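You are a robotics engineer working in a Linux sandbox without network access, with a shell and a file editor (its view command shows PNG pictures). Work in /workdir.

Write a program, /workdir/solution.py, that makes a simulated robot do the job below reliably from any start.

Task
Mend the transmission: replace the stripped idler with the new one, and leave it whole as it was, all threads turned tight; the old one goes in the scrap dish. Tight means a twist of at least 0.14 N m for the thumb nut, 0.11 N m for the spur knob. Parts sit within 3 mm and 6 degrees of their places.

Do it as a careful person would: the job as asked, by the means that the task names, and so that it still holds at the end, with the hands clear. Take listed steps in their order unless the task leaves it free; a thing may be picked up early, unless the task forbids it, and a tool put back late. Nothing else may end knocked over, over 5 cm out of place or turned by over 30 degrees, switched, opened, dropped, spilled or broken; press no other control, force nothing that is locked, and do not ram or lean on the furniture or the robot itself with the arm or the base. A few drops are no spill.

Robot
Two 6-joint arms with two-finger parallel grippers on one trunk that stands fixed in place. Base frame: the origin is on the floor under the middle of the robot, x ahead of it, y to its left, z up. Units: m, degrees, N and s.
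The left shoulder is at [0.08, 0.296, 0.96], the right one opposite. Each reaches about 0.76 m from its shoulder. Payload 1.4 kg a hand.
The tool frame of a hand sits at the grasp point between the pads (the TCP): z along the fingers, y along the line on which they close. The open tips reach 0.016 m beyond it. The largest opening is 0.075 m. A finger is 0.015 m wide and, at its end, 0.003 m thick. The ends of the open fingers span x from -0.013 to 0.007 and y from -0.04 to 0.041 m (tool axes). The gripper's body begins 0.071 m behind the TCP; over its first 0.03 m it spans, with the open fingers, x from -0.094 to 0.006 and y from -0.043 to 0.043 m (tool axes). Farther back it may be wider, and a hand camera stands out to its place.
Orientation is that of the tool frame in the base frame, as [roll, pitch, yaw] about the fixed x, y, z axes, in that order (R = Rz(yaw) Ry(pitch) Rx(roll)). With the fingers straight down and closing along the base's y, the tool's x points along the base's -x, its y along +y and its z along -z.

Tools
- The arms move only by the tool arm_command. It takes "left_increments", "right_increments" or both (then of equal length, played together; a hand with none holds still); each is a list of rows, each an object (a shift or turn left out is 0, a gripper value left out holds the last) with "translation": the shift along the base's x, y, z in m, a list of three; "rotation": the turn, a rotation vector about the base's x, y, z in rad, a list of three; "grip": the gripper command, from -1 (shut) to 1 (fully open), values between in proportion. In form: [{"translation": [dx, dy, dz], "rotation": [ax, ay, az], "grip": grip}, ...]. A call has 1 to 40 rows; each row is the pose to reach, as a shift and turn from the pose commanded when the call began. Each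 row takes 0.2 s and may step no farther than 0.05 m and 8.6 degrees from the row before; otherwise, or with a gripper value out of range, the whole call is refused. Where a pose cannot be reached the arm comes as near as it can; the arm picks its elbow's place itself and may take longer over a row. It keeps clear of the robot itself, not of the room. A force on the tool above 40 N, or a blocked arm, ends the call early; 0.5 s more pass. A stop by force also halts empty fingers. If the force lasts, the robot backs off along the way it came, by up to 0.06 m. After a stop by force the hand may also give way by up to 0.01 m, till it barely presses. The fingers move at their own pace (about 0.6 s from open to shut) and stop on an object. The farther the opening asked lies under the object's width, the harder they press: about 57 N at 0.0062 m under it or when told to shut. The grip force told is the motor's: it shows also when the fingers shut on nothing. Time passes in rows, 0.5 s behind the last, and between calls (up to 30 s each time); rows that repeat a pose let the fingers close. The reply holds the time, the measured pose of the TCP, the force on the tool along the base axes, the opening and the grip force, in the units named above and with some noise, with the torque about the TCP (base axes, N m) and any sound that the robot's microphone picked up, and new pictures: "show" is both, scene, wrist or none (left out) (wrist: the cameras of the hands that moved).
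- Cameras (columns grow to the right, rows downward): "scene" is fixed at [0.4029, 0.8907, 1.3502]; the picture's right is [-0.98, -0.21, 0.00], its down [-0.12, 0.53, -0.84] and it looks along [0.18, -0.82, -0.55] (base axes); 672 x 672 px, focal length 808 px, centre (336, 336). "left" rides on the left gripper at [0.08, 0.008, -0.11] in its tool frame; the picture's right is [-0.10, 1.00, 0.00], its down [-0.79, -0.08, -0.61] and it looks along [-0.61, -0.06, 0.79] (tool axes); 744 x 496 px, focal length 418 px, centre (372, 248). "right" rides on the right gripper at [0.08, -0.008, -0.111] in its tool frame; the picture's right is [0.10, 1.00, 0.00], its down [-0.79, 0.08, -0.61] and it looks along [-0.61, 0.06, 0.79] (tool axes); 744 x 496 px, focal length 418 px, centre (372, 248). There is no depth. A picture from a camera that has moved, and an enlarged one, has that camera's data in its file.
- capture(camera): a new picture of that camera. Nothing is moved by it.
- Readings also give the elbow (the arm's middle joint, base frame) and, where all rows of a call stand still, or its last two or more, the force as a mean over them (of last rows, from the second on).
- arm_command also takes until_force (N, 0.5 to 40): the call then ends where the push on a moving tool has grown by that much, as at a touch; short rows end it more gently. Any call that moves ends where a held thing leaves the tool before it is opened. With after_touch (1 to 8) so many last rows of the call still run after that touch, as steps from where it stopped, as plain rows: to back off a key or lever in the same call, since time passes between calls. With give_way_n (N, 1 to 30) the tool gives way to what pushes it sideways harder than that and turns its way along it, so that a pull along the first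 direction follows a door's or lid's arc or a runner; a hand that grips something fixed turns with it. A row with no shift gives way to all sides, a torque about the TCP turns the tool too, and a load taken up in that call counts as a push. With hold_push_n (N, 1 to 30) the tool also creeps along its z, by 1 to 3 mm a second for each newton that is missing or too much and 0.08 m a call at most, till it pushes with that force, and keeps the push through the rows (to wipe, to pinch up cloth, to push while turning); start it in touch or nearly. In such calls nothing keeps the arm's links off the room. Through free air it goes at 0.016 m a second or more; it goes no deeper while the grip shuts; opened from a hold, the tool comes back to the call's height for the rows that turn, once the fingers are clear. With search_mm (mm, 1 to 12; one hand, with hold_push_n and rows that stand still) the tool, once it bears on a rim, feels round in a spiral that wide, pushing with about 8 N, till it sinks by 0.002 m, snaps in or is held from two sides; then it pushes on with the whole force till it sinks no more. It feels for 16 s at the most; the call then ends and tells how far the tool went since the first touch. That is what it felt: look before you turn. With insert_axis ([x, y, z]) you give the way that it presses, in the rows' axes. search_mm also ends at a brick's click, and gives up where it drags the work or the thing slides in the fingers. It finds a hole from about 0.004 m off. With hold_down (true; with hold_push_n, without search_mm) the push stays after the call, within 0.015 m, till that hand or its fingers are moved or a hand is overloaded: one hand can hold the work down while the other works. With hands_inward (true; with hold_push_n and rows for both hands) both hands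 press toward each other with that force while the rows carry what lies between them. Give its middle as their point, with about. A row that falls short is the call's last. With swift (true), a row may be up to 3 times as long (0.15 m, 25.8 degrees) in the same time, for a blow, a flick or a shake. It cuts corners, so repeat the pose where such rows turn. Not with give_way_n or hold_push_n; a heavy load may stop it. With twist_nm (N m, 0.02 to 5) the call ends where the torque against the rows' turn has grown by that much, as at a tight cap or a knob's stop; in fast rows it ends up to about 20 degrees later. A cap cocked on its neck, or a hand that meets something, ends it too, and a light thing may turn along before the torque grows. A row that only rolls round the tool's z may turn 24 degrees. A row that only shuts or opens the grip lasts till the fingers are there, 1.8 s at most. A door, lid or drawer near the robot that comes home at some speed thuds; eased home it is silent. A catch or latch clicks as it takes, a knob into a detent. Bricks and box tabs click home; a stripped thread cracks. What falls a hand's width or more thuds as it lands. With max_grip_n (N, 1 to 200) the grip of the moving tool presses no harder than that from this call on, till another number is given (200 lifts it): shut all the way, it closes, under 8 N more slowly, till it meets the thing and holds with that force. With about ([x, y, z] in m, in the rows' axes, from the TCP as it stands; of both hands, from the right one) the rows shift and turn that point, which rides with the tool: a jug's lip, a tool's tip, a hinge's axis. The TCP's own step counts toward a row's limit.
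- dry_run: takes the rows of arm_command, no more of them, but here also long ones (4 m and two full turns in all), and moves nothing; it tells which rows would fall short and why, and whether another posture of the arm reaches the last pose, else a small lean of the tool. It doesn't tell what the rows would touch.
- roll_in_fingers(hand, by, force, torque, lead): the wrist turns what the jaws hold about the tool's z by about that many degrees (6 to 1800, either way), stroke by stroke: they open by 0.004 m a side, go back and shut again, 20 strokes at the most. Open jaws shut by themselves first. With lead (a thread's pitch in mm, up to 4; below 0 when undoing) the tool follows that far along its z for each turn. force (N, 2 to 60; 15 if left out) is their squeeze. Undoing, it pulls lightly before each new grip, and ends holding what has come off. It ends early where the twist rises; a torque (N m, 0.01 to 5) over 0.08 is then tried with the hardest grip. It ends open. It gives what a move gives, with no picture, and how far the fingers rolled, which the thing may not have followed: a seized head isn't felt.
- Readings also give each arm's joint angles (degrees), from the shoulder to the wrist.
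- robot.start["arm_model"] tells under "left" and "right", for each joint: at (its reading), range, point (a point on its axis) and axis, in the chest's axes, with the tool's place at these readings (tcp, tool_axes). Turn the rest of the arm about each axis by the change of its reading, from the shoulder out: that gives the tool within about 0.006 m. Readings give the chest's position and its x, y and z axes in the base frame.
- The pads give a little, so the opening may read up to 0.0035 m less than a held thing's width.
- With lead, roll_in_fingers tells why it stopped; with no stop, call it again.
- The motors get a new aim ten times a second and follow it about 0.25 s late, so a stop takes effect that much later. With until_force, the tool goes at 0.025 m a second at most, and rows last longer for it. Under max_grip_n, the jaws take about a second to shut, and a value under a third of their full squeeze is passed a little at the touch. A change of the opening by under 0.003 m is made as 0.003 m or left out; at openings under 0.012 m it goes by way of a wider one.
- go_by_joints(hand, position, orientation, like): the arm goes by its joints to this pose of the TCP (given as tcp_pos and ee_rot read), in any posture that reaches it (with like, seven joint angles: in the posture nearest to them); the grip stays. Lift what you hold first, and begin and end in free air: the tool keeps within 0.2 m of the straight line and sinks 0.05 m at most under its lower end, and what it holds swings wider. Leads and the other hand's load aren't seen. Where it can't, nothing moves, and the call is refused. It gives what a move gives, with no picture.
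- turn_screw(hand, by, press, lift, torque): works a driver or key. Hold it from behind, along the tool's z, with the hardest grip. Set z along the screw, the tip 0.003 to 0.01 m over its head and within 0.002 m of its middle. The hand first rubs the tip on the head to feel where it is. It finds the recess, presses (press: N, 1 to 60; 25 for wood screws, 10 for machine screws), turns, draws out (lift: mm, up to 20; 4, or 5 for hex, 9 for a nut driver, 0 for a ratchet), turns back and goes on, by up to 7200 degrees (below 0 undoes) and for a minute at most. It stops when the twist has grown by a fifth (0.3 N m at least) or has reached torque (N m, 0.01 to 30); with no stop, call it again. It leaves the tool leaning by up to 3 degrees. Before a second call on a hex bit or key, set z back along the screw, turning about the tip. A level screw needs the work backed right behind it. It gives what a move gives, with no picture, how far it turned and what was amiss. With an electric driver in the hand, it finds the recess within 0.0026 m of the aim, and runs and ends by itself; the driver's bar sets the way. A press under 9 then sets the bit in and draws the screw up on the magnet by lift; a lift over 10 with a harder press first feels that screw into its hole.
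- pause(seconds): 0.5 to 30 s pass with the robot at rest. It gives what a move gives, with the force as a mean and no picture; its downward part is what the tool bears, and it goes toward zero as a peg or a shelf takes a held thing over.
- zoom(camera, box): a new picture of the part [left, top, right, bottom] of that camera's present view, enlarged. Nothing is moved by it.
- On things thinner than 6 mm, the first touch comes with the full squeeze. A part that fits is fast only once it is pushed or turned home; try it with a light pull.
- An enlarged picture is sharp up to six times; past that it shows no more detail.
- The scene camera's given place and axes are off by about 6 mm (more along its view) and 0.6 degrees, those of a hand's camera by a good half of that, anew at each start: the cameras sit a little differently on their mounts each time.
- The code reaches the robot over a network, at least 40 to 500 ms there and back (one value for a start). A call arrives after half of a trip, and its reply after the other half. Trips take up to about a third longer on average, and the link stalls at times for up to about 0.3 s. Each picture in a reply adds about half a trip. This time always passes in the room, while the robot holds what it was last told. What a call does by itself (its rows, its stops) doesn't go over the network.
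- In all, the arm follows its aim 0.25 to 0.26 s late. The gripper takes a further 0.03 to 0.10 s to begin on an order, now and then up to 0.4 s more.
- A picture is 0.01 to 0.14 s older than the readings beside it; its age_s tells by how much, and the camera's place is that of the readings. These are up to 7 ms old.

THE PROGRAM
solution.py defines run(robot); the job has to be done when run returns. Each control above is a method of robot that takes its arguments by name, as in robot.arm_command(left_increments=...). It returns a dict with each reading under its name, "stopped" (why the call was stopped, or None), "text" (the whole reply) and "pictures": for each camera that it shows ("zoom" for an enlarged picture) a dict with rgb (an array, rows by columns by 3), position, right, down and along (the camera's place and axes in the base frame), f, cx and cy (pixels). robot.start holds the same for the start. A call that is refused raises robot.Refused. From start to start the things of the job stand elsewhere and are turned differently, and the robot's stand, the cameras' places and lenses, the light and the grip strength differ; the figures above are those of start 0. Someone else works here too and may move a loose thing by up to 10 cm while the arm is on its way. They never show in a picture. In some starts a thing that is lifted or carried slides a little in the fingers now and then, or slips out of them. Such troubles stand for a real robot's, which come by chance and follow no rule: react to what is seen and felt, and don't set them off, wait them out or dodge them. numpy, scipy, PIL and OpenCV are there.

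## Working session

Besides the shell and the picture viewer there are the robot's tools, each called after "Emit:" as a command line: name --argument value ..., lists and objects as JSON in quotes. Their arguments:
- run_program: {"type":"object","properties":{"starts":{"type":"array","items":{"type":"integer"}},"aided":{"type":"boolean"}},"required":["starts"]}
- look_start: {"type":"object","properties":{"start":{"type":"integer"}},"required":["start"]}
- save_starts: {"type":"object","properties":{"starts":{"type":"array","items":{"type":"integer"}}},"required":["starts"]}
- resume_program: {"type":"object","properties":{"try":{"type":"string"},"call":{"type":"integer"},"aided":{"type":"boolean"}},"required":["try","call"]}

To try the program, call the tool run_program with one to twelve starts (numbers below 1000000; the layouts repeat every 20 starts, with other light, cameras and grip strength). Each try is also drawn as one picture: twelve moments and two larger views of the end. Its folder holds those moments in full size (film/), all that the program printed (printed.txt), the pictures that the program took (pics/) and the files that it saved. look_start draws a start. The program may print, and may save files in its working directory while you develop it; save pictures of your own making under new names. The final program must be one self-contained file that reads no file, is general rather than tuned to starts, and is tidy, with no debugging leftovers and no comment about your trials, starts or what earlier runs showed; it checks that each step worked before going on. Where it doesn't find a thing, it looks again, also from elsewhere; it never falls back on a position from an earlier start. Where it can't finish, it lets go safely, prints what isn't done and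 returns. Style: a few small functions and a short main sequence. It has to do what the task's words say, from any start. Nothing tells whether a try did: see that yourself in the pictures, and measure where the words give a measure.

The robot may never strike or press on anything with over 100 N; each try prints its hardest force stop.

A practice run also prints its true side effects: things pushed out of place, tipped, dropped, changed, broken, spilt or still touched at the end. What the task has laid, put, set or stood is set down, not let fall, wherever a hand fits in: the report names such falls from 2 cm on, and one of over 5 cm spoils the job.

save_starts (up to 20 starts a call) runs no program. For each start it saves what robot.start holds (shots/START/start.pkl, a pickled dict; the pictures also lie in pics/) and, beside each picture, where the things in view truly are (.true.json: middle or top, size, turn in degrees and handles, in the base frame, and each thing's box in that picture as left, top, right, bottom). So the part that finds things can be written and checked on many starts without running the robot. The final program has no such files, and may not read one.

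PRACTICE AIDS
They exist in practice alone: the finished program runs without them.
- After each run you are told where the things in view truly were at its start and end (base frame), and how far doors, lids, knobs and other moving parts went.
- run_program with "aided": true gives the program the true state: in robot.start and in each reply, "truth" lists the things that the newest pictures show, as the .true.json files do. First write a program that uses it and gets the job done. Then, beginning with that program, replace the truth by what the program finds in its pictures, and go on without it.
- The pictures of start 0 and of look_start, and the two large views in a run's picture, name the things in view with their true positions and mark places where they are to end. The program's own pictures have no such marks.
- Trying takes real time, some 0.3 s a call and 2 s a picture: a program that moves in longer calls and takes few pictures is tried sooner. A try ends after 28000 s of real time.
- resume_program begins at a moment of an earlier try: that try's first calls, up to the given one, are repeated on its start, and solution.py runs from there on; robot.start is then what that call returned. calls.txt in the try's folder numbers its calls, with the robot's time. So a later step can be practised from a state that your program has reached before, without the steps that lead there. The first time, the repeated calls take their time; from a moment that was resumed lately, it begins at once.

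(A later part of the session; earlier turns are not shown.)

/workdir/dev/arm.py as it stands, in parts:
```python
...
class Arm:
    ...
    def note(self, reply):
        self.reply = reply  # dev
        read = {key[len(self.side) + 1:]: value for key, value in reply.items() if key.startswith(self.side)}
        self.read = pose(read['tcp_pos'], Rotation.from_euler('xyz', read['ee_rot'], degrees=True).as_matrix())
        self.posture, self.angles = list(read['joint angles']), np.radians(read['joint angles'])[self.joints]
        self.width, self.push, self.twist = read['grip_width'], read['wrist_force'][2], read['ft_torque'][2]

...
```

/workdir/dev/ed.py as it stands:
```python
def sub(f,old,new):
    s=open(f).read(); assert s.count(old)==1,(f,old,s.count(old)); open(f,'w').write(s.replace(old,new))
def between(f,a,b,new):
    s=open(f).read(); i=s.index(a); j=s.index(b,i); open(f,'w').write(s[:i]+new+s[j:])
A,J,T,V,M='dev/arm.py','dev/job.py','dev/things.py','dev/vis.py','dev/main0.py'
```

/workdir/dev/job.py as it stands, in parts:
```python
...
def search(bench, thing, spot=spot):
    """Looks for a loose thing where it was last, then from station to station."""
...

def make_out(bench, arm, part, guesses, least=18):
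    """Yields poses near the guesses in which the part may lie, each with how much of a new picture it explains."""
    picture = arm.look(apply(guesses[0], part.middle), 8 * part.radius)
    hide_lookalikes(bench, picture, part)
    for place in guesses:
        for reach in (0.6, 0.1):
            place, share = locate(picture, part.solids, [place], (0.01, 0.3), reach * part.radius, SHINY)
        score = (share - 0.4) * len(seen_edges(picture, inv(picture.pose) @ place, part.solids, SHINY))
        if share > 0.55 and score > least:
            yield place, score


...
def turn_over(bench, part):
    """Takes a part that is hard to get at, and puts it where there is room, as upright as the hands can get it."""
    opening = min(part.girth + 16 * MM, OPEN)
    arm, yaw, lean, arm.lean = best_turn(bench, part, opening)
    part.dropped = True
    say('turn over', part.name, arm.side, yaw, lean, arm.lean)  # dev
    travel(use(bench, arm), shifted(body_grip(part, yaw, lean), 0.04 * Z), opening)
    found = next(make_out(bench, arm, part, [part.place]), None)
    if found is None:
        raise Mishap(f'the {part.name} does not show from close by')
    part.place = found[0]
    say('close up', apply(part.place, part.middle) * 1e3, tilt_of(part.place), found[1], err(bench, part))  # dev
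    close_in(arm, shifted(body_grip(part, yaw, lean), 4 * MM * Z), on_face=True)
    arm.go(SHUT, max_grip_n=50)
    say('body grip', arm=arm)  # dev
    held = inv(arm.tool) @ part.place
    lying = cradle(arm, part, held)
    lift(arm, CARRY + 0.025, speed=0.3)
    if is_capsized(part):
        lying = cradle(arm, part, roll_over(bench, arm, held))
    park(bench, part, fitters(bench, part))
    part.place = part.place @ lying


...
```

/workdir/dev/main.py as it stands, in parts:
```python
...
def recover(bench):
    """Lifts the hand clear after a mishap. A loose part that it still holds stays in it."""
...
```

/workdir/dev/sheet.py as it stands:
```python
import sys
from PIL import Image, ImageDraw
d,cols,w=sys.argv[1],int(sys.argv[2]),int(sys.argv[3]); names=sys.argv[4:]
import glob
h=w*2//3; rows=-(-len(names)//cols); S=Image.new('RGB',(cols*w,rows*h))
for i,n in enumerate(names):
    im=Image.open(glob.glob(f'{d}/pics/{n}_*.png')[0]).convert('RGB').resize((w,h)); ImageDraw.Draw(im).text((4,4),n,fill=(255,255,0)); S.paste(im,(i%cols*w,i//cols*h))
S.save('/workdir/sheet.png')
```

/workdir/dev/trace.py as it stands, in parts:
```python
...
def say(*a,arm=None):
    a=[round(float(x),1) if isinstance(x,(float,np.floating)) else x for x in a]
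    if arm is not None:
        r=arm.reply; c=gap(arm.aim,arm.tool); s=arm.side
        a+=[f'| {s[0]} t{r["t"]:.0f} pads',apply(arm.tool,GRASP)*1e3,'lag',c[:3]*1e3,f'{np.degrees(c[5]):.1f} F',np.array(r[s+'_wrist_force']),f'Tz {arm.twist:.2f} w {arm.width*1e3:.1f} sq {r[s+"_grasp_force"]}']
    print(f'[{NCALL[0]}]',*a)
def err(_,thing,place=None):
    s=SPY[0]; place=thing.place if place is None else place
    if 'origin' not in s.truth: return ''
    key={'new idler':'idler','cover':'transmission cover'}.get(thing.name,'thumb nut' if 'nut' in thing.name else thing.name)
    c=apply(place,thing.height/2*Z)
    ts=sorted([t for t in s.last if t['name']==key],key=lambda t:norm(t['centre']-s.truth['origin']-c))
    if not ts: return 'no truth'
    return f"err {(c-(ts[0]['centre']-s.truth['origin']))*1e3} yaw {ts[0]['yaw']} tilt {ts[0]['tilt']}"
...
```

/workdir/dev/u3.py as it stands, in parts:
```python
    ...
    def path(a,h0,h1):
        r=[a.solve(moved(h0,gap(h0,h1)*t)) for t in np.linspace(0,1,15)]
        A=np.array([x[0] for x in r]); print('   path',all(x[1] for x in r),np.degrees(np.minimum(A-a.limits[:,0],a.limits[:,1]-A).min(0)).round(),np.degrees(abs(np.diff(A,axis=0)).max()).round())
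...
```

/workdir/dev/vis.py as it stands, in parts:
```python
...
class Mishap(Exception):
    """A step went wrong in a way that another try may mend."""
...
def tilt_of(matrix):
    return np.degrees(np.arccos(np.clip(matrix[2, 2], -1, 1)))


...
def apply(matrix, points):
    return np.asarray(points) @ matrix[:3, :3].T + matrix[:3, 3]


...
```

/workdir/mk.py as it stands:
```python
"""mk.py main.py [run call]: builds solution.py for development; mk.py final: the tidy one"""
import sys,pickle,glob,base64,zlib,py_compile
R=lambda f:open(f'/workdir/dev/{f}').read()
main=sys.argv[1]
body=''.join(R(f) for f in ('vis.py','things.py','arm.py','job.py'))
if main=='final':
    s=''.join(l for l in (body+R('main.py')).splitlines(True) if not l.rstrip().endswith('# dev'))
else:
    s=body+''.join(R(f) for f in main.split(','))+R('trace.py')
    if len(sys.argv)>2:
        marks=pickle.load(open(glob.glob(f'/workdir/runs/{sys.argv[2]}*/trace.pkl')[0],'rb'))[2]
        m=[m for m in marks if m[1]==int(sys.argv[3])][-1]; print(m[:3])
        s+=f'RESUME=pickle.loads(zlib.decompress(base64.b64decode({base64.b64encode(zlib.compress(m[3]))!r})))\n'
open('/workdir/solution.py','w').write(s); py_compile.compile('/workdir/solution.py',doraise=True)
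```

View /workdir/sheet.png

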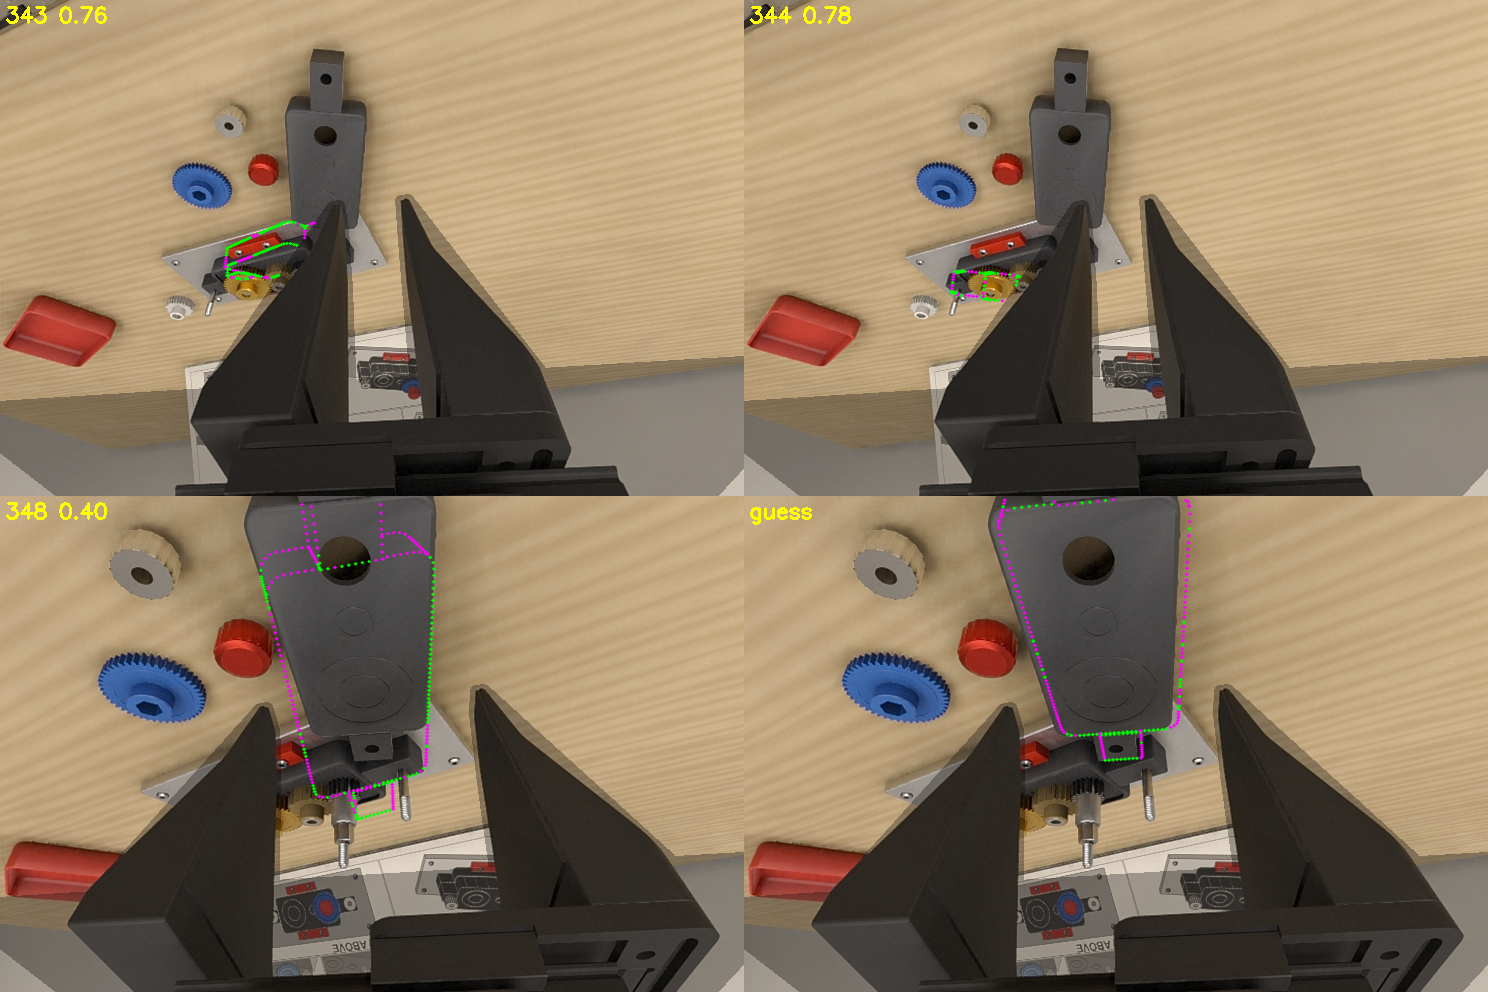

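```bash
cd /workdir; cat > /tmp/e.py <<'E'
import sys; sys.path.insert(0,'dev')
from ed import *
sub(J,"def make_out(bench, arm, part, guesses, least=18):","def make_out(bench, arm, part, guesses, least=18, ranges=(0.6,)):")
sub(J,"""    for place in guesses:
        for reach in (0.6, 0.1):
""","""    for place, first in product(guesses, ranges):
        for reach in (first, 0.1):
""")
sub(J,"""    found = next(make_out(bench, arm, part, [part.place]), None)
    if found is None:
        raise Mishap(f'the {part.name} does not show from close by')
    part.place = found[0]
    say('close up', apply(part.place, part.middle) * 1e3, tilt_of(part.place), found[1], err(bench, part))  # dev
""","""    fits = list(make_out(bench, arm, part, [part.place], ranges=(0.1, 0.25, 0.6)))
    if not fits:
        raise Mishap(f'the {part.name} does not show from close by')
    part.place = max(fits, key=lambda found: found[1])[0]
    say('close up', apply(part.place, part.middle) * 1e3, tilt_of(part.place), [round(f[1]) for f in fits], err(bench, part))  # dev
""")
E
python3 /tmp/e.py; cat > dev/x22.py <<'E'

def slipped(bench):
    arm = bench.left; arm.note(arm.robot.start); arm.command, arm.aim = arm.read, arm.tool
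    recover(bench); cover = bench.parts[4]
    search(bench, cover, spot_dropped)
    turn_over(bench, cover)
def plan(bench, _plan=plan):
    p = _plan(bench)
    return p[:8] + [('slipped', slipped)] + p[8:]
E
python3 mk.py main.py,x22.py 069_start170 337; cat dev/x17.py | head -40; python3 dev/sheet.py runs/068_start161 2 640 776 865
```

```text
('holding cover', 337, 8)

DATA = []
def views(bench, part, label):
    for arm in bench.arms:
        for off in ((0, 0, 0), (0.05, 0.07, 0), (0.03, -0.08, 0)):
            p = scan_at(bench, arm, part.place[:3, 3] * (1, 1, 0) + off, 0.33)
            if p is None: continue
            place, share = locate(p, part.solids, [levelled(part.place)], (0.01, 0.3), 0.03, SHINY)
            z = arm.look(apply(place, part.middle), part.radius)
            DATA.append((label, arm.side, share, place, *[dict(png=cv2.imencode('.png', q.rgb[..., ::-1])[1], free=cv2.imencode('.png', q.free)[1], cam=(q.f, q.centre, q.pose)) for q in (p, z)]))
    pickle.dump(DATA, open('data.pkl', 'wb'))

def flip(bench, part):
    arm = fetch(bench, part, fitters(bench, part))
    part.dropped = True
    lying = cradle(arm, part, roll_over(bench, arm, arm.held))
    park(bench, part, fitters(bench, part))
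    part.place = part.place @ lying
    bench.active.robot.capture(camera='scene'); truths(part.name[-3:])

def restore(bench, part):
    fetch(bench, part, fitters(bench, part)); park(bench, part, fitters(bench, part))
    bench.active.robot.capture(camera='scene'); truths(part.name[-3:])

def nearby(bench, part, x, y):
    point = apply(inv(bench.left.box), (x, y, TABLE)) * (1, 1, 0)
    choices = best_stances(bench, [], part, point, grip_yaws(part) if False else None)
    if not choices: return say('MISHAP? no stance to lay', x, y)
    arm, lean, hand = choices[0]
    say('lay with', arm.side, lean, spin_of(hand))
    part.place, home = part.place, part.place
    ch = list(stances(bench, [(arm, lean)], part, part.place[:3, 3]))
    if not ch: return say('MISHAP? no stance to fetch', x, y)
    pick(bench, part, [(arm, lean)])
    assert arm.part is part and arm.lean == lean
    travel(arm, shifted(carrying(arm, pose(point), spin_of(hand)), 0.06 * Z))
    set_down(arm, pose(point), spin_of(hand))
    rest(arm); arm.robot.capture(camera='scene'); truths(part.name[-3:])
    part.place = home
```

Emit:
resume_program --try "068_start170" --call 334 --aided true

```text
start 170: the program ran to its end; ended at 2121 s after 678 calls; force stops 0; side effects: none; picture: runs/072_start170/film.png
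truly, at the start (base frame, m): idler middle [0.545, -0.096, 0.749], turned -59.0 degrees; transmission cover middle [0.51, 0.052, 0.775], turned -90.0 degrees; spur gear middle [0.51, 0.082, 0.796], turned -90.0 degrees; thumb nut middle [0.51, 0.122, 0.793], turned -90.0 degrees; thumb nut middle [0.51, -0.018, 0.793], turned -90.0 degrees; spur knob middle [0.51, 0.082, 0.81], turned -90.0 degrees; gear scrap top [0.534, -0.265, 0.744], turned -66.0 degrees; scrap dish middle [0.534, -0.265, 0.752], turned -66.0 degrees
truly, at the end (base frame, m): transmission cover middle [0.51, 0.053, 0.775], turned -90.0 degrees; spur gear middle [0.509, 0.082, 0.796], turned -88.0 degrees; thumb nut middle [0.51, 0.122, 0.793], turned -39.0 degrees; thumb nut middle [0.51, -0.018, 0.793], turned -118.0 degrees; spur knob middle [0.51, 0.082, 0.81], turned -150.0 degrees; stripped idler middle [0.538, -0.265, 0.753], turned -62.0 degrees; gear scrap top [0.535, -0.265, 0.744], turned -66.0 degrees; scrap dish middle [0.535, -0.265, 0.752], turned -66.0 degrees
[566] MISHAP the left thumb nut was not found 
[588] MISHAP? not made out in hand left thumb nut
```

View /workdir/sheet.png

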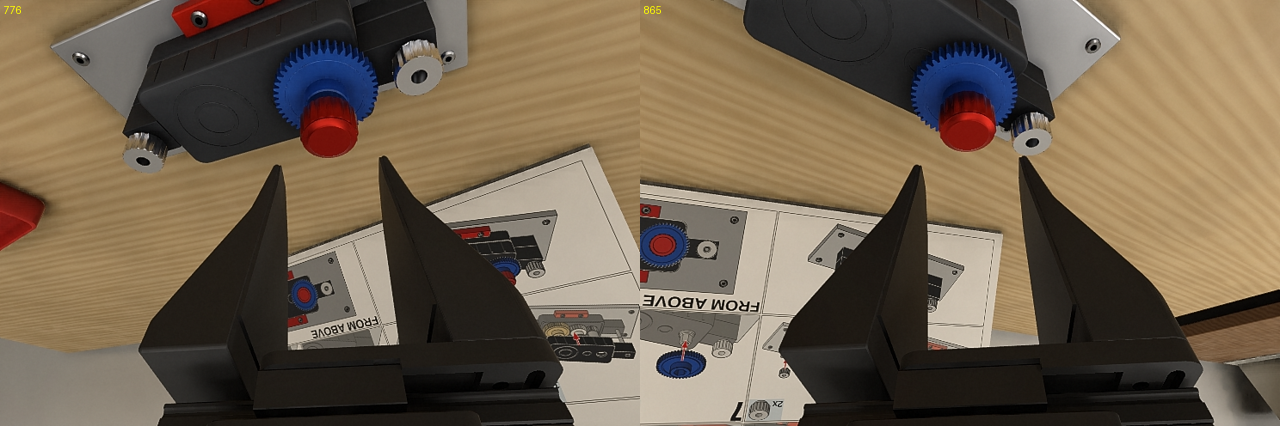

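```bash
cd /workdir && ls bak dev && python3 mk.py final && wc -l solution.py && awk 'length>120' solution.py | head; grep -nE 'say\(|truths|checkpoint|trace\(|# dev|err\(' solution.py | head; diff solution.py bak/final_068.py
```

```text
bak:
dev1
dev10
dev11
dev2
dev3
dev4
dev5
dev6
dev7
dev8
dev9
final_030.py
final_043.py
final_046.py
final_054.py
final_059.py
final_068.py

dev:
arm.py
armerr.py
ba.py
dbg.py
drop.py
e1.py
e2.py
e3.py
e4.py
e5.py
e6.py
e7.py
ed.py
f1.py
f2.py
f3.py
f4.py
fing.py
fitmodel.py
g1.py
g2.py
g3.py
g4.py
g5.py
g6.py
g7.py
g8.py
g9.py
h1.py
h10.py
h11.py
h12.py
h13.py
h14.py
h15.py
h16.py
h17.py
h2.py
h3.py
h4.py
h5.py
h6.py
h7.py
h8.py
h9.py
job.py
k1.py
k2.py
k3.py
k4.py
k5.py
k6.py
lagan.py
lib0.py
main.py
main0.py
model.py
parts0.py
pfit.py
pio.py
sheet.py
things.py
trace.py
u1.py
u2.py
u3.py
u4.py
u5.py
u6.py
u7.py
u8.py
u9.py
v1.py
vis.py
x1.py
x11.py
x12.py
x13.py
x14.py
x15.py
x16.py
x17.py
x18.py
x19.py
x2.py
x20.py
x21.py
x22.py
x3.py
x4.py
x5.py
x6.py
x7.py
x8.py
x9.py
1508 solution.py
1083c1083
< def make_out(bench, arm, part, guesses, least=18, ranges=(0.6,)):
---
> def make_out(bench, arm, part, guesses, least=18):
1087,1088c1087,1088
<     for place, first in product(guesses, ranges):
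<         for reach in (first, 0.1):
---
>     for place in guesses:
>         for reach in (0.6, 0.1):
1218,1219c1218,1219
<     fits = list(make_out(bench, arm, part, [part.place], ranges=(0.1, 0.25, 0.6)))
<     if not fits:
---
>     found = next(make_out(bench, arm, part, [part.place]), None)
>     if found is None:
1221c1221
<     part.place = max(fits, key=lambda found: found[1])[0]
---
>     part.place = found[0]
```

```bash
cd /workdir && cp solution.py bak/final_073.py && mkdir -p bak/dev12 && cp dev/{vis,things,arm,job,main}.py bak/dev12/ && sed -n 1,520p solution.py
```

```text
"""Replaces the stripped idler of the transmission and puts the transmission together again.

Shapes are given in mm; all else is in m. Poses are 4 x 4 matrices in the gearbox's frame, whose origin lies on the
table under the middle of the cover, with y toward the shaft and z up.
"""
from itertools import islice, product

import cv2
import numpy as np
from scipy.spatial.transform import Rotation

MM = 1e-3
X, Y, Z = np.eye(3)
inv, norm = np.linalg.inv, np.linalg.norm


class Mishap(Exception):
    """A step went wrong in a way that another try may mend."""


# ---------------------------------------------------------------- poses

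def pose(position=(0, 0, 0), rotation=np.eye(3)):
    matrix = np.eye(4)
    matrix[:3, :3], matrix[:3, 3] = rotation, position
    return matrix


def turn(vector):
    return Rotation.from_rotvec(vector).as_matrix()


def turn_of(matrix):
    return Rotation.from_matrix(matrix[:3, :3]).as_rotvec()


def spin(degrees):
    return pose(rotation=turn(Z * np.radians(degrees)))


def spin_of(matrix):
    return np.degrees(np.arctan2(-matrix[0, 1], matrix[1, 1]))


def tilt_of(matrix):
    return np.degrees(np.arccos(np.clip(matrix[2, 2], -1, 1)))


def levelled(matrix, height=0.):
    return pose((*matrix[:2, 3], height)) @ spin(spin_of(matrix))


def apply(matrix, points):
    return np.asarray(points) @ matrix[:3, :3].T + matrix[:3, 3]


def shifted(matrix, by):
    return pose(by) @ matrix


def turned(matrix, about, degrees):
    return pose(about) @ spin(degrees) @ pose(-about) @ matrix


def gap(start, end):
    return np.r_[end[:3, 3] - start[:3, 3], turn_of(end @ inv(start))]


def moved(matrix, by):
    return pose(matrix[:3, 3] + by[:3], turn(by[3:]) @ matrix[:3, :3])


# ---------------------------------------------------------------- shapes

WOOD, GREY, BLACK, RED, BLUE, WHITE, HOLE, BRASS, SHINY = range(9)
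# lightness, red against green, yellow against blue
COLOURS = np.array([(0, .2, .55), (0, 0, 0), (-1.2, 0, 0), (-.6, 1.6, .8), (-.8, -.7, -1.1),
                    (.2, 0, .05), (-1.8, 0, 0), (-.5, .3, .9), (np.nan,) * 3])


class Prism:
    """An upright convex solid with the colours of its top and its sides. If not sharp, it only hides others."""

    def __init__(self, outline, low, high, top, side=None, sharp=True):
        self.outline, self.low, self.high = np.array(outline) * MM, low * MM, high * MM
        self.top, self.side, self.sharp = top, top if side is None else side, sharp
        self.sides = np.roll(self.outline, -1, 0) - self.outline
        outward = self.sides[:, ::-1] * (1, -1) / norm(self.sides, axis=1)[:, None]
        self.normals = np.vstack([Z, -Z, np.c_[outward, np.zeros(len(outward))]])
        self.offsets = np.r_[self.high, -self.low, (outward * self.outline).sum(1)]

    def placed(self, place):
        outline = apply(place, np.c_[self.outline, np.zeros(len(self.outline))])[:, :2]
        return Prism(outline / MM, (self.low + place[2, 3]) / MM, (self.high + place[2, 3]) / MM,
                     self.top, self.side, self.sharp)

    def corners(self):
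        return np.vstack([np.c_[self.outline, np.full(len(self.outline), z)] for z in (self.low, self.high)])

    def covers(self, points, margin):
        """Whether any of the points lies in the solid, under it or within the margin of that."""
        return np.delete(points @ self.normals.T - self.offsets < margin, 1, axis=1).all(1).any()

    def hit(self, eye, rays):
        """How far along each ray the solid is met, and the colour there."""
        rate = rays @ self.normals.T
        reach = (self.offsets - self.normals @ eye) / np.where(rate == 0, 1e-12, rate)
        entry = np.where(rate < 0, reach, -np.inf)
        near, far = entry.max(1), np.where(rate >= 0, reach, np.inf).min(1)
        return np.where((near < far) & (near > 0), near, np.inf), np.where(entry.argmax(1) == 0, self.top, self.side)

    def edges(self, eye, spacing):
        """Points on the rims and on the upright contours, with their directions."""
        lengths = norm(self.sides, axis=1)
        ends = np.cumsum(lengths)
        along = np.linspace(0, ends[-1], max(12, int(ends[-1] / spacing)), endpoint=False) + 1e-4
        i = np.searchsorted(ends, along)
        way = self.sides[i] / lengths[i, None]
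        rim = self.outline[i] + way * (along - ends[i] + lengths[i])[:, None]
        levels = (self.high, self.low) if self.high - self.low > 0.5 * MM else (self.high,)
        rows = [np.c_[rim, np.full(len(rim), z), way, np.zeros(len(rim))] for z in levels]
        facing = self.normals[2:] @ eye > self.offsets[2:]
        heights = np.arange(self.low + spacing / 2, self.high, spacing)
        rows += [[*corner, z, *Z] for corner in self.outline[facing != np.roll(facing, 1)] for z in heights]
        return np.vstack(rows)


SIGNS = ((1, 1), (-1, 1), (-1, -1), (1, -1))


def block(x, y, half_x, half_y, *rest, radius=0., **more):
    steps = np.linspace(0, 90, 5) if radius else [45]
    return Prism([(x + sx * (half_x - radius) + radius * np.cos(a), y + sy * (half_y - radius) + radius * np.sin(a))
                  for k, (sx, sy) in enumerate(SIGNS) for a in np.radians(np.add(steps, 90 * k))], *rest, **more)


def disc(x, y, radius, *rest, sides=32, **more):
    angles = np.linspace(0, 2 * np.pi, sides, endpoint=False)
    return Prism(np.c_[x + radius * np.cos(angles), y + radius * np.sin(angles)], *rest, **more)


def mark(x, y, radius, z, colour=SHINY, sides=40):
    return disc(x, y, radius, z, z + 0.02, colour, sides=sides)


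def gear(teeth, height, colour):
    flank = np.array([(-1.3, 1.03, 0), (0, 0.76, 0), (1, 0.36, 0)]) + X * teeth / 2
    tooth = np.vstack([flank * (1, -1, 1), flank[::-1]])
    return [disc(0, 0, teeth / 2 - 1.2, 0, height, colour, SHINY, sharp=False),
            *(Prism(apply(spin(360 * k / teeth), tooth)[:, :2], 0, height, colour, SHINY) for k in range(teeth))]


def cast(solids, eye, rays, ground):
    hits = [solid.hit(eye, rays) for solid in solids]
    depth, colour = np.array([h[0] for h in hits]), np.array([h[1] for h in hits])
    first = depth.argmin(0), np.arange(len(rays))
    return depth[first], np.where(np.isfinite(depth[first]), colour[first], ground)


# ---------------------------------------------------------------- pictures

class Picture:
    def __init__(self, shot):
        self.rgb, self.f = shot['rgb'], shot['f']
        self.centre = np.array([shot['cx'], shot['cy']]) - 0.5
        axes = np.c_[shot['right'], shot['down'], shot['along']]
        self.pose = pose(shot['position'], Rotation.from_matrix(axes).as_matrix())
        smooth = cv2.GaussianBlur(self.rgb.astype(np.float32), (0, 0), 0.8)
        r, g, b = np.moveaxis(smooth / (smooth.mean(2, keepdims=True) + 20), 2, 0)
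        light = np.sqrt(smooth.mean(2) / np.percentile(smooth.mean(2), 70))
        self.features = np.dstack([2.5 * light, r - g, (r + g) / 2 - b]).astype(np.float32)
        self.free = np.ones(self.rgb.shape[:2], np.uint8)

    def project(self, points):
        return self.f * points[..., :2] / np.maximum(points[..., 2:], 1e-3) + self.centre

    def rays(self, pixels):
        pixels = np.asarray(pixels, float)
        return np.concatenate([(pixels - self.centre) / self.f, np.ones_like(pixels[..., :1])], -1)

    def at_height(self, pixel, height):
        ray = self.pose[:3, :3] @ self.rays(pixel)
        return self.pose[:3, 3] + ray * (height - self.pose[2, 3]) / min(ray[2], -1e-3)

    def sample(self, image, pixels):
        pixels = pixels.astype(np.float32)
        return cv2.remap(image, pixels[..., 0], pixels[..., 1], cv2.INTER_LINEAR, borderMode=cv2.BORDER_REPLICATE)

    def shows(self, pixels, margin=3):
        inside = ((pixels > margin) & (pixels < np.array(self.free.shape[::-1]) - margin - 1)).all(-1)
        return inside & (self.sample(self.free, pixels.reshape(1, -1, 2))[0] > 0).reshape(inside.shape)

    def hide(self, points):
        """Masks the hull of points that are given in the camera's frame."""
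        hull = cv2.convexHull(np.round(self.project(points).clip(-1e4, 1e4)).astype(np.int32))
        cv2.fillConvexPoly(self.free, hull, 0)
        cv2.polylines(self.free, [hull], True, 0, int(4 + self.f / 100))

    def across(self, view, edges):
        """Where edge points appear, and the picture's direction across each."""
        at = self.project(apply(view, edges[:, :3]))
        way = self.project(apply(view, edges[:, :3] + 1e-4 * edges[:, 3:6])) - at
        return at, way[:, ::-1] * (1, -1) / (norm(way, axis=1)[:, None] + 1e-9)

    def colours(self):
        """The colour of each pixel, judged against the wood that fills most of the picture's upper half."""
        level = np.log(cv2.GaussianBlur(self.rgb.astype(np.float32), (0, 0), 1.) + 8)
        half = len(level) // 2
        r, g, b = np.moveaxis(level - np.median(level[:half][self.free[:half] > 0], axis=0), 2, 0)
        light, red, yellow = (r + g + b) / 3, r - g, (r + g) / 2 - b
        return np.select([red > 0.45, (yellow < -0.9) & (red < -0.4), (light < -0.3) & (yellow > 0.05), light < -0.65,
                          yellow < -0.22], [RED, BLUE, BRASS, BLACK, WHITE], WOOD)


def seen_edges(picture, view, solids, ground):
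    """Model edges that should show: point, direction, and the change of colour across them, if the ground is known."""
    eye = inv(view)[:3, 3]
    spacing = np.clip(5 * norm(eye) / picture.f, 0.6 * MM, 3 * MM)
    edges = np.vstack([solid.edges(eye, spacing) for solid in solids if solid.sharp])
    at, normal = picture.across(view, edges)
    keep = picture.shows(at)
    keep[keep] = cast(solids, eye, edges[keep, :3] - eye, ground)[0] > 0.997
    edges, at, normal = edges[keep], at[keep], normal[keep]
    before, after = (cast(solids, eye, picture.rays(at + s * normal) @ view[:3, :3], ground)[1] for s in (-1, 1))
    change = np.where(ground == SHINY, np.nan, COLOURS[after] - COLOURS[before])
    return np.c_[edges, change / (norm(change, axis=1)[:, None] + 1e-9)][change.any(1)]


def edge_strength(slopes, change):
    signed = (slopes * np.nan_to_num(change)).sum(-1)
    return np.where(np.isnan(change[..., 0]), norm(slopes, axis=-1), signed)


def match(picture, view, edges, reach):
    """For each edge point the offset in pixels of the likeliest edge in the picture, and its weight."""
    at, normal = picture.across(view, edges)
    steps = np.arange(-reach - 2, reach + 3)
    line, along = at[:, None] + steps[:, None] * normal[:, None], normal[:, None, ::-1] * (1, -1)
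    profile = sum(picture.sample(picture.features, line + s * along) for s in (-1.5, 0, 1.5)) / 3
    strength = edge_strength(profile[:, 2:] - profile[:, :-2], edges[:, None, 6:])
    left, mid, right = strength[:, :-2], strength[:, 1:-1], strength[:, 2:]
    merit = np.where((mid >= left) & (mid > right), mid, 0) * np.exp(-(steps[2:-2] / reach) ** 2)
    best = np.arange(len(edges)), merit.argmax(1)
    left, mid, right = left[best], mid[best], right[best]
    offset = steps[2:-2][best[1]] + np.clip((right - left) / (2 * (2 * mid - left - right) + 1e-9), -1, 1)
    return at, normal, offset, np.clip((mid - 0.03) / 0.08, 0, 1) * (merit[best] > 0) * picture.shows(at)


def best_shift(picture, view, edges, reach):
    """Turns the camera to the shift of the picture at which the model's edges match best; gives the score too."""
    if len(edges) < 20:
        return -1, view
    at, normal = picture.across(view, edges)
    step = max(1., reach / 16)
    smooth = cv2.GaussianBlur(picture.features, (0, 0), step)
    line = np.arange(-reach, reach + 1, step)
    shifts = np.stack(np.meshgrid(line, line), -1).reshape(-1, 2)
    pick = slice(None, None, 1 + len(at) // 300)
    before, after = (picture.sample(smooth, (at + s * step * normal)[pick, None] + shifts) for s in (-1, 1))
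    score = np.tanh(edge_strength(after - before, edges[pick, None, 6:]) / 0.3).mean(0)
    shift = shifts[(score - 0.03 * (norm(shifts, axis=1) / reach) ** 2).argmax()]
    old, new = picture.rays([at.mean(0), at.mean(0) + shift])
    return score.max(), pose(rotation=turn(np.cross(old, new) / norm(old) / norm(new))) @ view


def fit(picture, edges_from, guesses, pivot, spread, search):
    """The pose of a model in the camera's frame, and the share of its edges that were found.

    spread is how far a guess may be off (m, and rad about the pivot); search is the same in pixels.
    """
    starts = [(*best_shift(picture, guess, edges_from(guess), search), guess) for guess in guesses]
    _, view, guess = max(starts, key=lambda start: start[0])
    prior = np.diag(np.repeat(spread, 3) ** -2.)
    for reach in (10, 10, 7, 5, 4, 3, 3):
        if reach in (10, 4):
            edges = edges_from(view)
        if len(edges) < 20:
            return guess, 0.
        at, normal, offset, weight = match(picture, view, edges, reach)
        points, centre = apply(view, edges[:, :3]), apply(view, pivot)
        rate = np.c_[normal, -(normal * points[:, :2]).sum(1) / points[:, 2]] * (picture.f / points[:, 2:])
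        rate = np.c_[rate, np.cross(points - centre, rate)]
        drift = np.r_[centre - apply(guess, pivot), turn_of(view @ inv(guess))]
        step = np.zeros(6)
        for scale in (reach, reach / 2, reach / 3, reach / 4):
            trust = 0.1 * weight / (1 + ((offset - rate @ step) / scale) ** 2) ** 2
            step = np.linalg.solve(rate.T * trust @ rate + prior, rate.T @ (trust * offset) - prior @ drift)
        view = pose(centre + step[:3], turn(step[3:])) @ pose(-centre) @ view
    return view, np.mean((weight > 0.3) & (abs(offset - rate @ step) < 1.5))


def locate(picture, solids, guesses, spread, search, ground=WOOD):
    """Fits solids to the picture from guesses at their pose, which may be off sideways by search (m)."""
    pivot = Z * max(solid.high for solid in solids) * 0.7
    views = [inv(picture.pose) @ guess for guess in guesses]
    view, share = fit(picture, lambda view: seen_edges(picture, view, solids, ground), views, pivot, spread,
                      search * picture.f / norm(apply(views[0], pivot)))
    return picture.pose @ view, share


def blobs(picture, colour, height, radius, on_wood=True):
    """Points of the table above which a patch of about this colour and size shows."""
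    colours, seen, kernel = picture.colours(), picture.free > 0, np.ones((5, 5))
    mask = cv2.morphologyEx(((colours == colour) & seen).astype(np.uint8), cv2.MORPH_CLOSE, kernel)
    count, labels, stats, middles = cv2.connectedComponentsWithStats(mask)
    for label in range(1, count):
        point = picture.at_height(middles[label], height)
        depth = apply(inv(picture.pose), point)[2]
        if depth < 0.6 and 0.1 < stats[label, cv2.CC_STAT_AREA] * (depth / picture.f / radius) ** 2 / np.pi < 2.5:
            ring = (cv2.dilate((labels == label).astype(np.uint8), kernel, iterations=3) > mask) & seen
            if not on_wood or 2 * np.isin(colours[ring], (WOOD, BRASS)).sum() > ring.sum():
                yield point * (1, 1, 0)


# ---------------------------------------------------------------- the things

SHAFT = [disc(0, 30, radius, 24, top, SHINY, sides=12, sharp=False) for radius, top in ((7.5, 49), (5.5, 59), (3, 73))]
BASE = [block(0, -2, 45.7, 103.7, 0, 7.5, GREY, WOOD), block(0, -5, 39.5, 26.6, 9, 15.8, RED),
        block(0, -5, 27.2, 52.7, 9.3, 24.5, BLACK, radius=6.5), block(0, 0, 9.7, 79.6, 9.3, 24.5, BLACK),
        *(mark(35 * a, 93 * b - 2, 1.5, 10.8, HOLE, sides=12) for a, b in SIGNS),
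        *(disc(0, y, 3, 24, 56, SHINY, sides=12, sharp=False) for y in (70, -70)), *SHAFT,
        disc(0, -29, 23, 22, 32.2, BRASS, sides=16, sharp=False),
        disc(0, -29, 10, 32, 41.2, BRASS, sides=12, sharp=False)]
HEXAGON = [mark(0, 0, 9.4, 13.97), mark(0, 0, 6.08, 14, sides=6)]


class Thing:
    """A shape about the middle of its foot, and the pose in which it was last seen or left."""
    oblong, fitted, dropped, place = False, False, False, None

    def __init__(self, name):
        self.name, self.corners = name, np.vstack([solid.corners() for solid in self.solids])
        self.radius, self.height = norm(self.corners[:, :2], axis=1).max(), self.corners[:, 2].max()

    def placed(self):
        return [solid.placed(self.place) for solid in self.solids]


class Dish(Thing):
    colour, oblong, solids = RED, True, [block(0, 0, 45, 60, 0, 25, RED, radius=8)]


class Part(Thing):
    """A part of the transmission.

    detail: its shape from close by; likeness: the share of these edges that has to show;
    period: the turn after which it fits again; tilts: the slants at which it can lie after a fall;
    grasp: the pads' place above its foot; width, opening: of the jaws, shut on it and open about it;
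    post: the height at which its foot meets what it slides onto; rock: how far it is turned to and fro on the way;
    yaws: the hand's yaws that have room at its seat; twist: what it is tightened with (N m), if it has a thread.
    """
    likeness, teeth, period, twist, rock, yaws, tilts = 0.5, 0, 0, 0, 7, range(-90, 46, 15), (90,)

    def __init__(self, name, y, z, fitted=True, angle=0):
        super().__init__(name)
        self.seat = pose(np.array([0, y, z]) * MM) @ spin(angle)
        self.fitted, self.place = fitted, self.seat if fitted else None
        body = self.solids[0].corners()
        self.middle, self.girth = body.mean(0), np.ptp(body[:, 0])


class Knob(Part):
    colour, twist, post, grasp, width, opening = RED, 0.22, 73 * MM, 8 * MM * Z, 22.6 * MM, 37 * MM
    solids = [disc(0, 0, 11.6, 0, 12.3, RED), disc(0, 0, 8.4, 12.3, 14, RED), mark(0, 0, 2.7, -0.1, HOLE)]
    detail = [mark(0, 0, 11.3, 12.5), mark(0, 0, 8.4, 14)]


class Spur(Part):
    colour, teeth, post, grasp, width, opening = BLUE, 45, 59 * MM, 13 * MM * Z, 17.3 * MM, 32 * MM
    period, yaws, tilts = 60, (-60,), ()
    solids = [disc(0, 0, 22.5, 0, 6, BLUE), disc(0, 0, 10, 6, 14, BLUE)]
    detail = [*gear(45, 6, BLUE), disc(0, 0, 10, 6, 13.5, BLUE, sharp=False), HEXAGON[0]]


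class Nut(Part):
    colour, twist, post, grasp, width, opening = WHITE, 0.2, 56 * MM, 10.5 * MM * Z, 18.7 * MM, 33 * MM
    tilts = (90, 50)
    solids = [disc(0, 0, 9.4, 4.3, 14.9, WHITE, WOOD), disc(0, 0, 6.6, 0, 4.3, WOOD),
              *(mark(0, 0, 3.25, z, HOLE) for z in (-0.1, 15))]
    detail = [mark(0, 0, 9.25, 14.97), mark(0, 0, 3.25, 15)]


class Cover(Part):
    colour, post, grasp, width, opening = BLACK, 56 * MM, 13 * MM * Z, 54.6 * MM, 69 * MM
    oblong, period, rock, yaws, tilts = True, 360, 2, (-90,), ()
    solids = detail = [block(0, -5, 27.2, 52.7, 0.5, 20.1, BLACK, radius=6.5),
                       block(0, 63.6, 9.7, 16, 0.5, 21, BLACK), block(0, -68.6, 9.7, 11, 0.5, 21, BLACK)]
    inside = np.array([(x, y, 20) for x in (-20, 20) for y in range(-45, 36, 4)]) * MM
    ears = np.array([(x, y, 21) for x in (-5, 0, 5) for y in (52, 56, 60, 64, -61, -64)]) * MM


class Idler(Part):
    teeth, post, grasp, width, opening = 28, 39 * MM, 17.5 * MM * Z, 14 * MM, 22 * MM
    period, rock, yaws, tilts = 360 / 28, 4, (-87,), (90, 125)

    def __init__(self, name, colour, fitted, likeness):
        self.colour, self.likeness = colour, likeness
        self.solids = [disc(0, 0, 14.2, 0, 10, colour), disc(0, 0, 7.5, 10, 18.9, colour),
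                       *(mark(0, 0, 3.1, z, HOLE) for z in (-0.1, 19))]
        self.detail = [*gear(28, 10, colour), disc(0, 0, 7.5, 10, 18.4, colour, sharp=False),
                       mark(0, 0, 5.54, 18.97), mark(0, 0, 3.1, 19)]
        super().__init__(name, 7, 22.2, fitted, self.period / 2)


def make_parts():
    return [Knob('spur knob', 30, 63), Spur('spur gear', 30, 49), Nut('left thumb nut', 70, 46),
            Nut('right thumb nut', -70, 46), Cover('cover', 0, 25),
            Idler('stripped idler', BRASS, True, 0.35), Idler('new idler', WHITE, False, 0.5)]


# ---------------------------------------------------------------- the arm

TABLE = 0.74  # a first guess at the table's height; the gearbox gives the true one
OPEN = 0.075
TRUNK = 0.175  # how far ahead the trunk stands out above the table, with a margin
STIFFNESS = np.array([80, 80, 80, 30, 10, 10])  # of the joints, in N m per rad
GRASP = np.array([-0.5, 0, 10.5]) * MM  # the middle of the pads' ends, in the tool's axes
# A finger's contour as its camera sees it, and its root, in the tool's axes with y counted from the pad.
FINGER = np.array([(-31, 0, -18.8), (-24.5, 0, -8.5), (-19, 0, .3), (-9.5, 0, 11.6), (-5, 0, 15.8), (5, 0, 16),
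                   (5, 3.1, 16), (5, 7.5, -9), (5, 13.8, -25.6), (5, 20.4, -42)]) * MM
ROOT = np.array([(-60, 0, -60), (5, 26, -58)]) * MM
BODY = np.array([(x, y, -55) for x in (-94, -69, -44, -19, 6) for y in range(-90, 91, 15)]) * MM
CAMERA = np.array([(x, y, -90) for x in range(20, 111, 15) for y in range(-30, 31, 15)]) * MM


def hand_at(point, yaw, lean):
    """The tool's pose with its pads on a point, its fingers leaning forward about their closing line."""
    axes = turn(Z * np.radians(yaw)) @ turn(Y * np.radians(180 - lean))
    return pose(point - axes @ GRASP, axes)


def increment(start, end):
    way = gap(start, end)
    return {'translation': way[:3].tolist(), 'rotation': way[3:].tolist()}


def finger_edges(width):
    rows = []
    for side in (-1, 1):
        line = (FINGER + Y * width / 2) * (1, side, 1)
        for a, b in zip(line, line[1:]):
            count, way = int(norm(b - a) / (0.8 * MM)), side * (b - a) / norm(b - a)
            rows += [[*(a + (b - a) * (i + .5) / count), *way, 1, 0, 0] for i in range(count)]
    return np.array(rows)


class Arm:
    """One arm, with what its camera has shown of the joints' errors. Its poses are true ones, not readings."""

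    def __init__(self, robot, side):
        self.robot, self.side = robot, side
        model, chest = robot.start['arm_model'][side], np.array(robot.start['chest position'])
        self.joints = [i for i, axis in enumerate(model['axis']) if any(axis)]
        self.rest, self.limits = (np.radians(model[key])[self.joints] for key in ('at', 'range'))
        self.points, self.axes = np.array(model['point'])[self.joints] + chest, np.array(model['axis'])[self.joints]
        self.rest_pose = pose(model['tcp'] + chest, Rotation.from_matrix(np.transpose(model['tool_axes'])).as_matrix())
        self.errors, self.box, self.lessons = np.zeros(6), pose(TABLE * Z), 0
        self.doubt = np.diag(np.r_[np.full(6, 0.03), 0.05, 0.05, 0.02, 0.1] ** 2)
        self.part, self.held, self.lean, self.caution = None, None, 0, 0.
        self.note(robot.start)
        self.command, self.aim = self.read, self.tool
        picture = Picture(robot.start['pictures'][side])
        self.f, self.size = picture.f, np.array(picture.free.shape[::-1])
        self.mount = inv(self.read) @ picture.pose
        self.lens, self.knows_lens = self.mount, False
        self.find_lens(picture)

    def note(self, reply):
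        read = {key[len(self.side) + 1:]: value for key, value in reply.items() if key.startswith(self.side)}
        self.read = pose(read['tcp_pos'], Rotation.from_euler('xyz', read['ee_rot'], degrees=True).as_matrix())
        self.posture, self.angles = list(read['joint angles']), np.radians(read['joint angles'])[self.joints]
        self.width, self.push, self.twist = read['grip_width'], read['wrist_force'][2], read['ft_torque'][2]

    def forward(self, angles):
        """The tool's pose in the base frame at these joint angles, and how it moves with each."""
        chain, points, axes = np.eye(4), [], []
        for point, axis, angle in zip(self.points, self.axes, angles - self.rest):
            points.append(apply(chain, point))
            axes.append(chain[:3, :3] @ axis)
            chain = chain @ pose(point, turn(axis * angle)) @ pose(-point)
        tool = chain @ self.rest_pose
        return tool, np.c_[np.cross(axes, tool[:3, 3] - points), axes].T

    def solve(self, target):
        """Joint angles for a pose, and whether they get there."""
        angles, scale = self.rest.copy(), np.repeat([1, 0.2], 3)
        for _ in range(20):
            tool, rate = self.forward(angles)
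            miss, rate = gap(tool, self.box @ target) * scale, rate * scale[:, None]
            if norm(miss) < 1e-4:
                break
            step = np.linalg.solve(rate.T @ rate + 1e-4 * np.eye(6), rate.T @ miss)
            angles = np.clip(angles + step / max(1, 2 * abs(step).max()), *self.limits.T)
        return angles, norm(miss) < 1e-3

    def bend(self, target):
        """The elbow's angle in a pose; the arm is straight at about 14 degrees."""
        return np.degrees(self.solve(target)[0][2])

    def reaches(self, target, bend=42):
        """Whether the arm takes a pose well clear of the trunk, with its elbow bent and room left at each joint."""
        points = apply(self.box @ target, [(0, 0, 0), (0.11, 0, -0.12), (-0.094, 0.06, -0.07), (-0.094, -0.06, -0.07)])
        if (points[:, 0] - [0.235, *np.where(points[1:, 2] < 0.89, TRUNK, 0.135)]).min() < self.caution:
            return False
        angles, solved = self.solve(target)
        room = np.minimum(angles - self.errors - self.limits[:, 0], self.limits[:, 1] - angles + self.errors)
        return solved and room.min() > np.radians(5) + 2 * self.caution and angles[2] > np.radians(bend)

    def could_run(self, *targets):
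        """Whether the robot tells that the arm would get through these poses."""
        if not all(self.solve(target)[1] for target in targets):
            return False
        rows = [increment(self.command, self.order(target, 0)) for target in targets]
        return 'fall short' not in self.robot.dry_run(**{self.side + '_increments': rows})['text']

    @property
    def tool(self):
        correction = self.forward(self.angles + self.errors)[0] @ inv(self.forward(self.angles)[0])
        return inv(self.box) @ correction @ self.read
```

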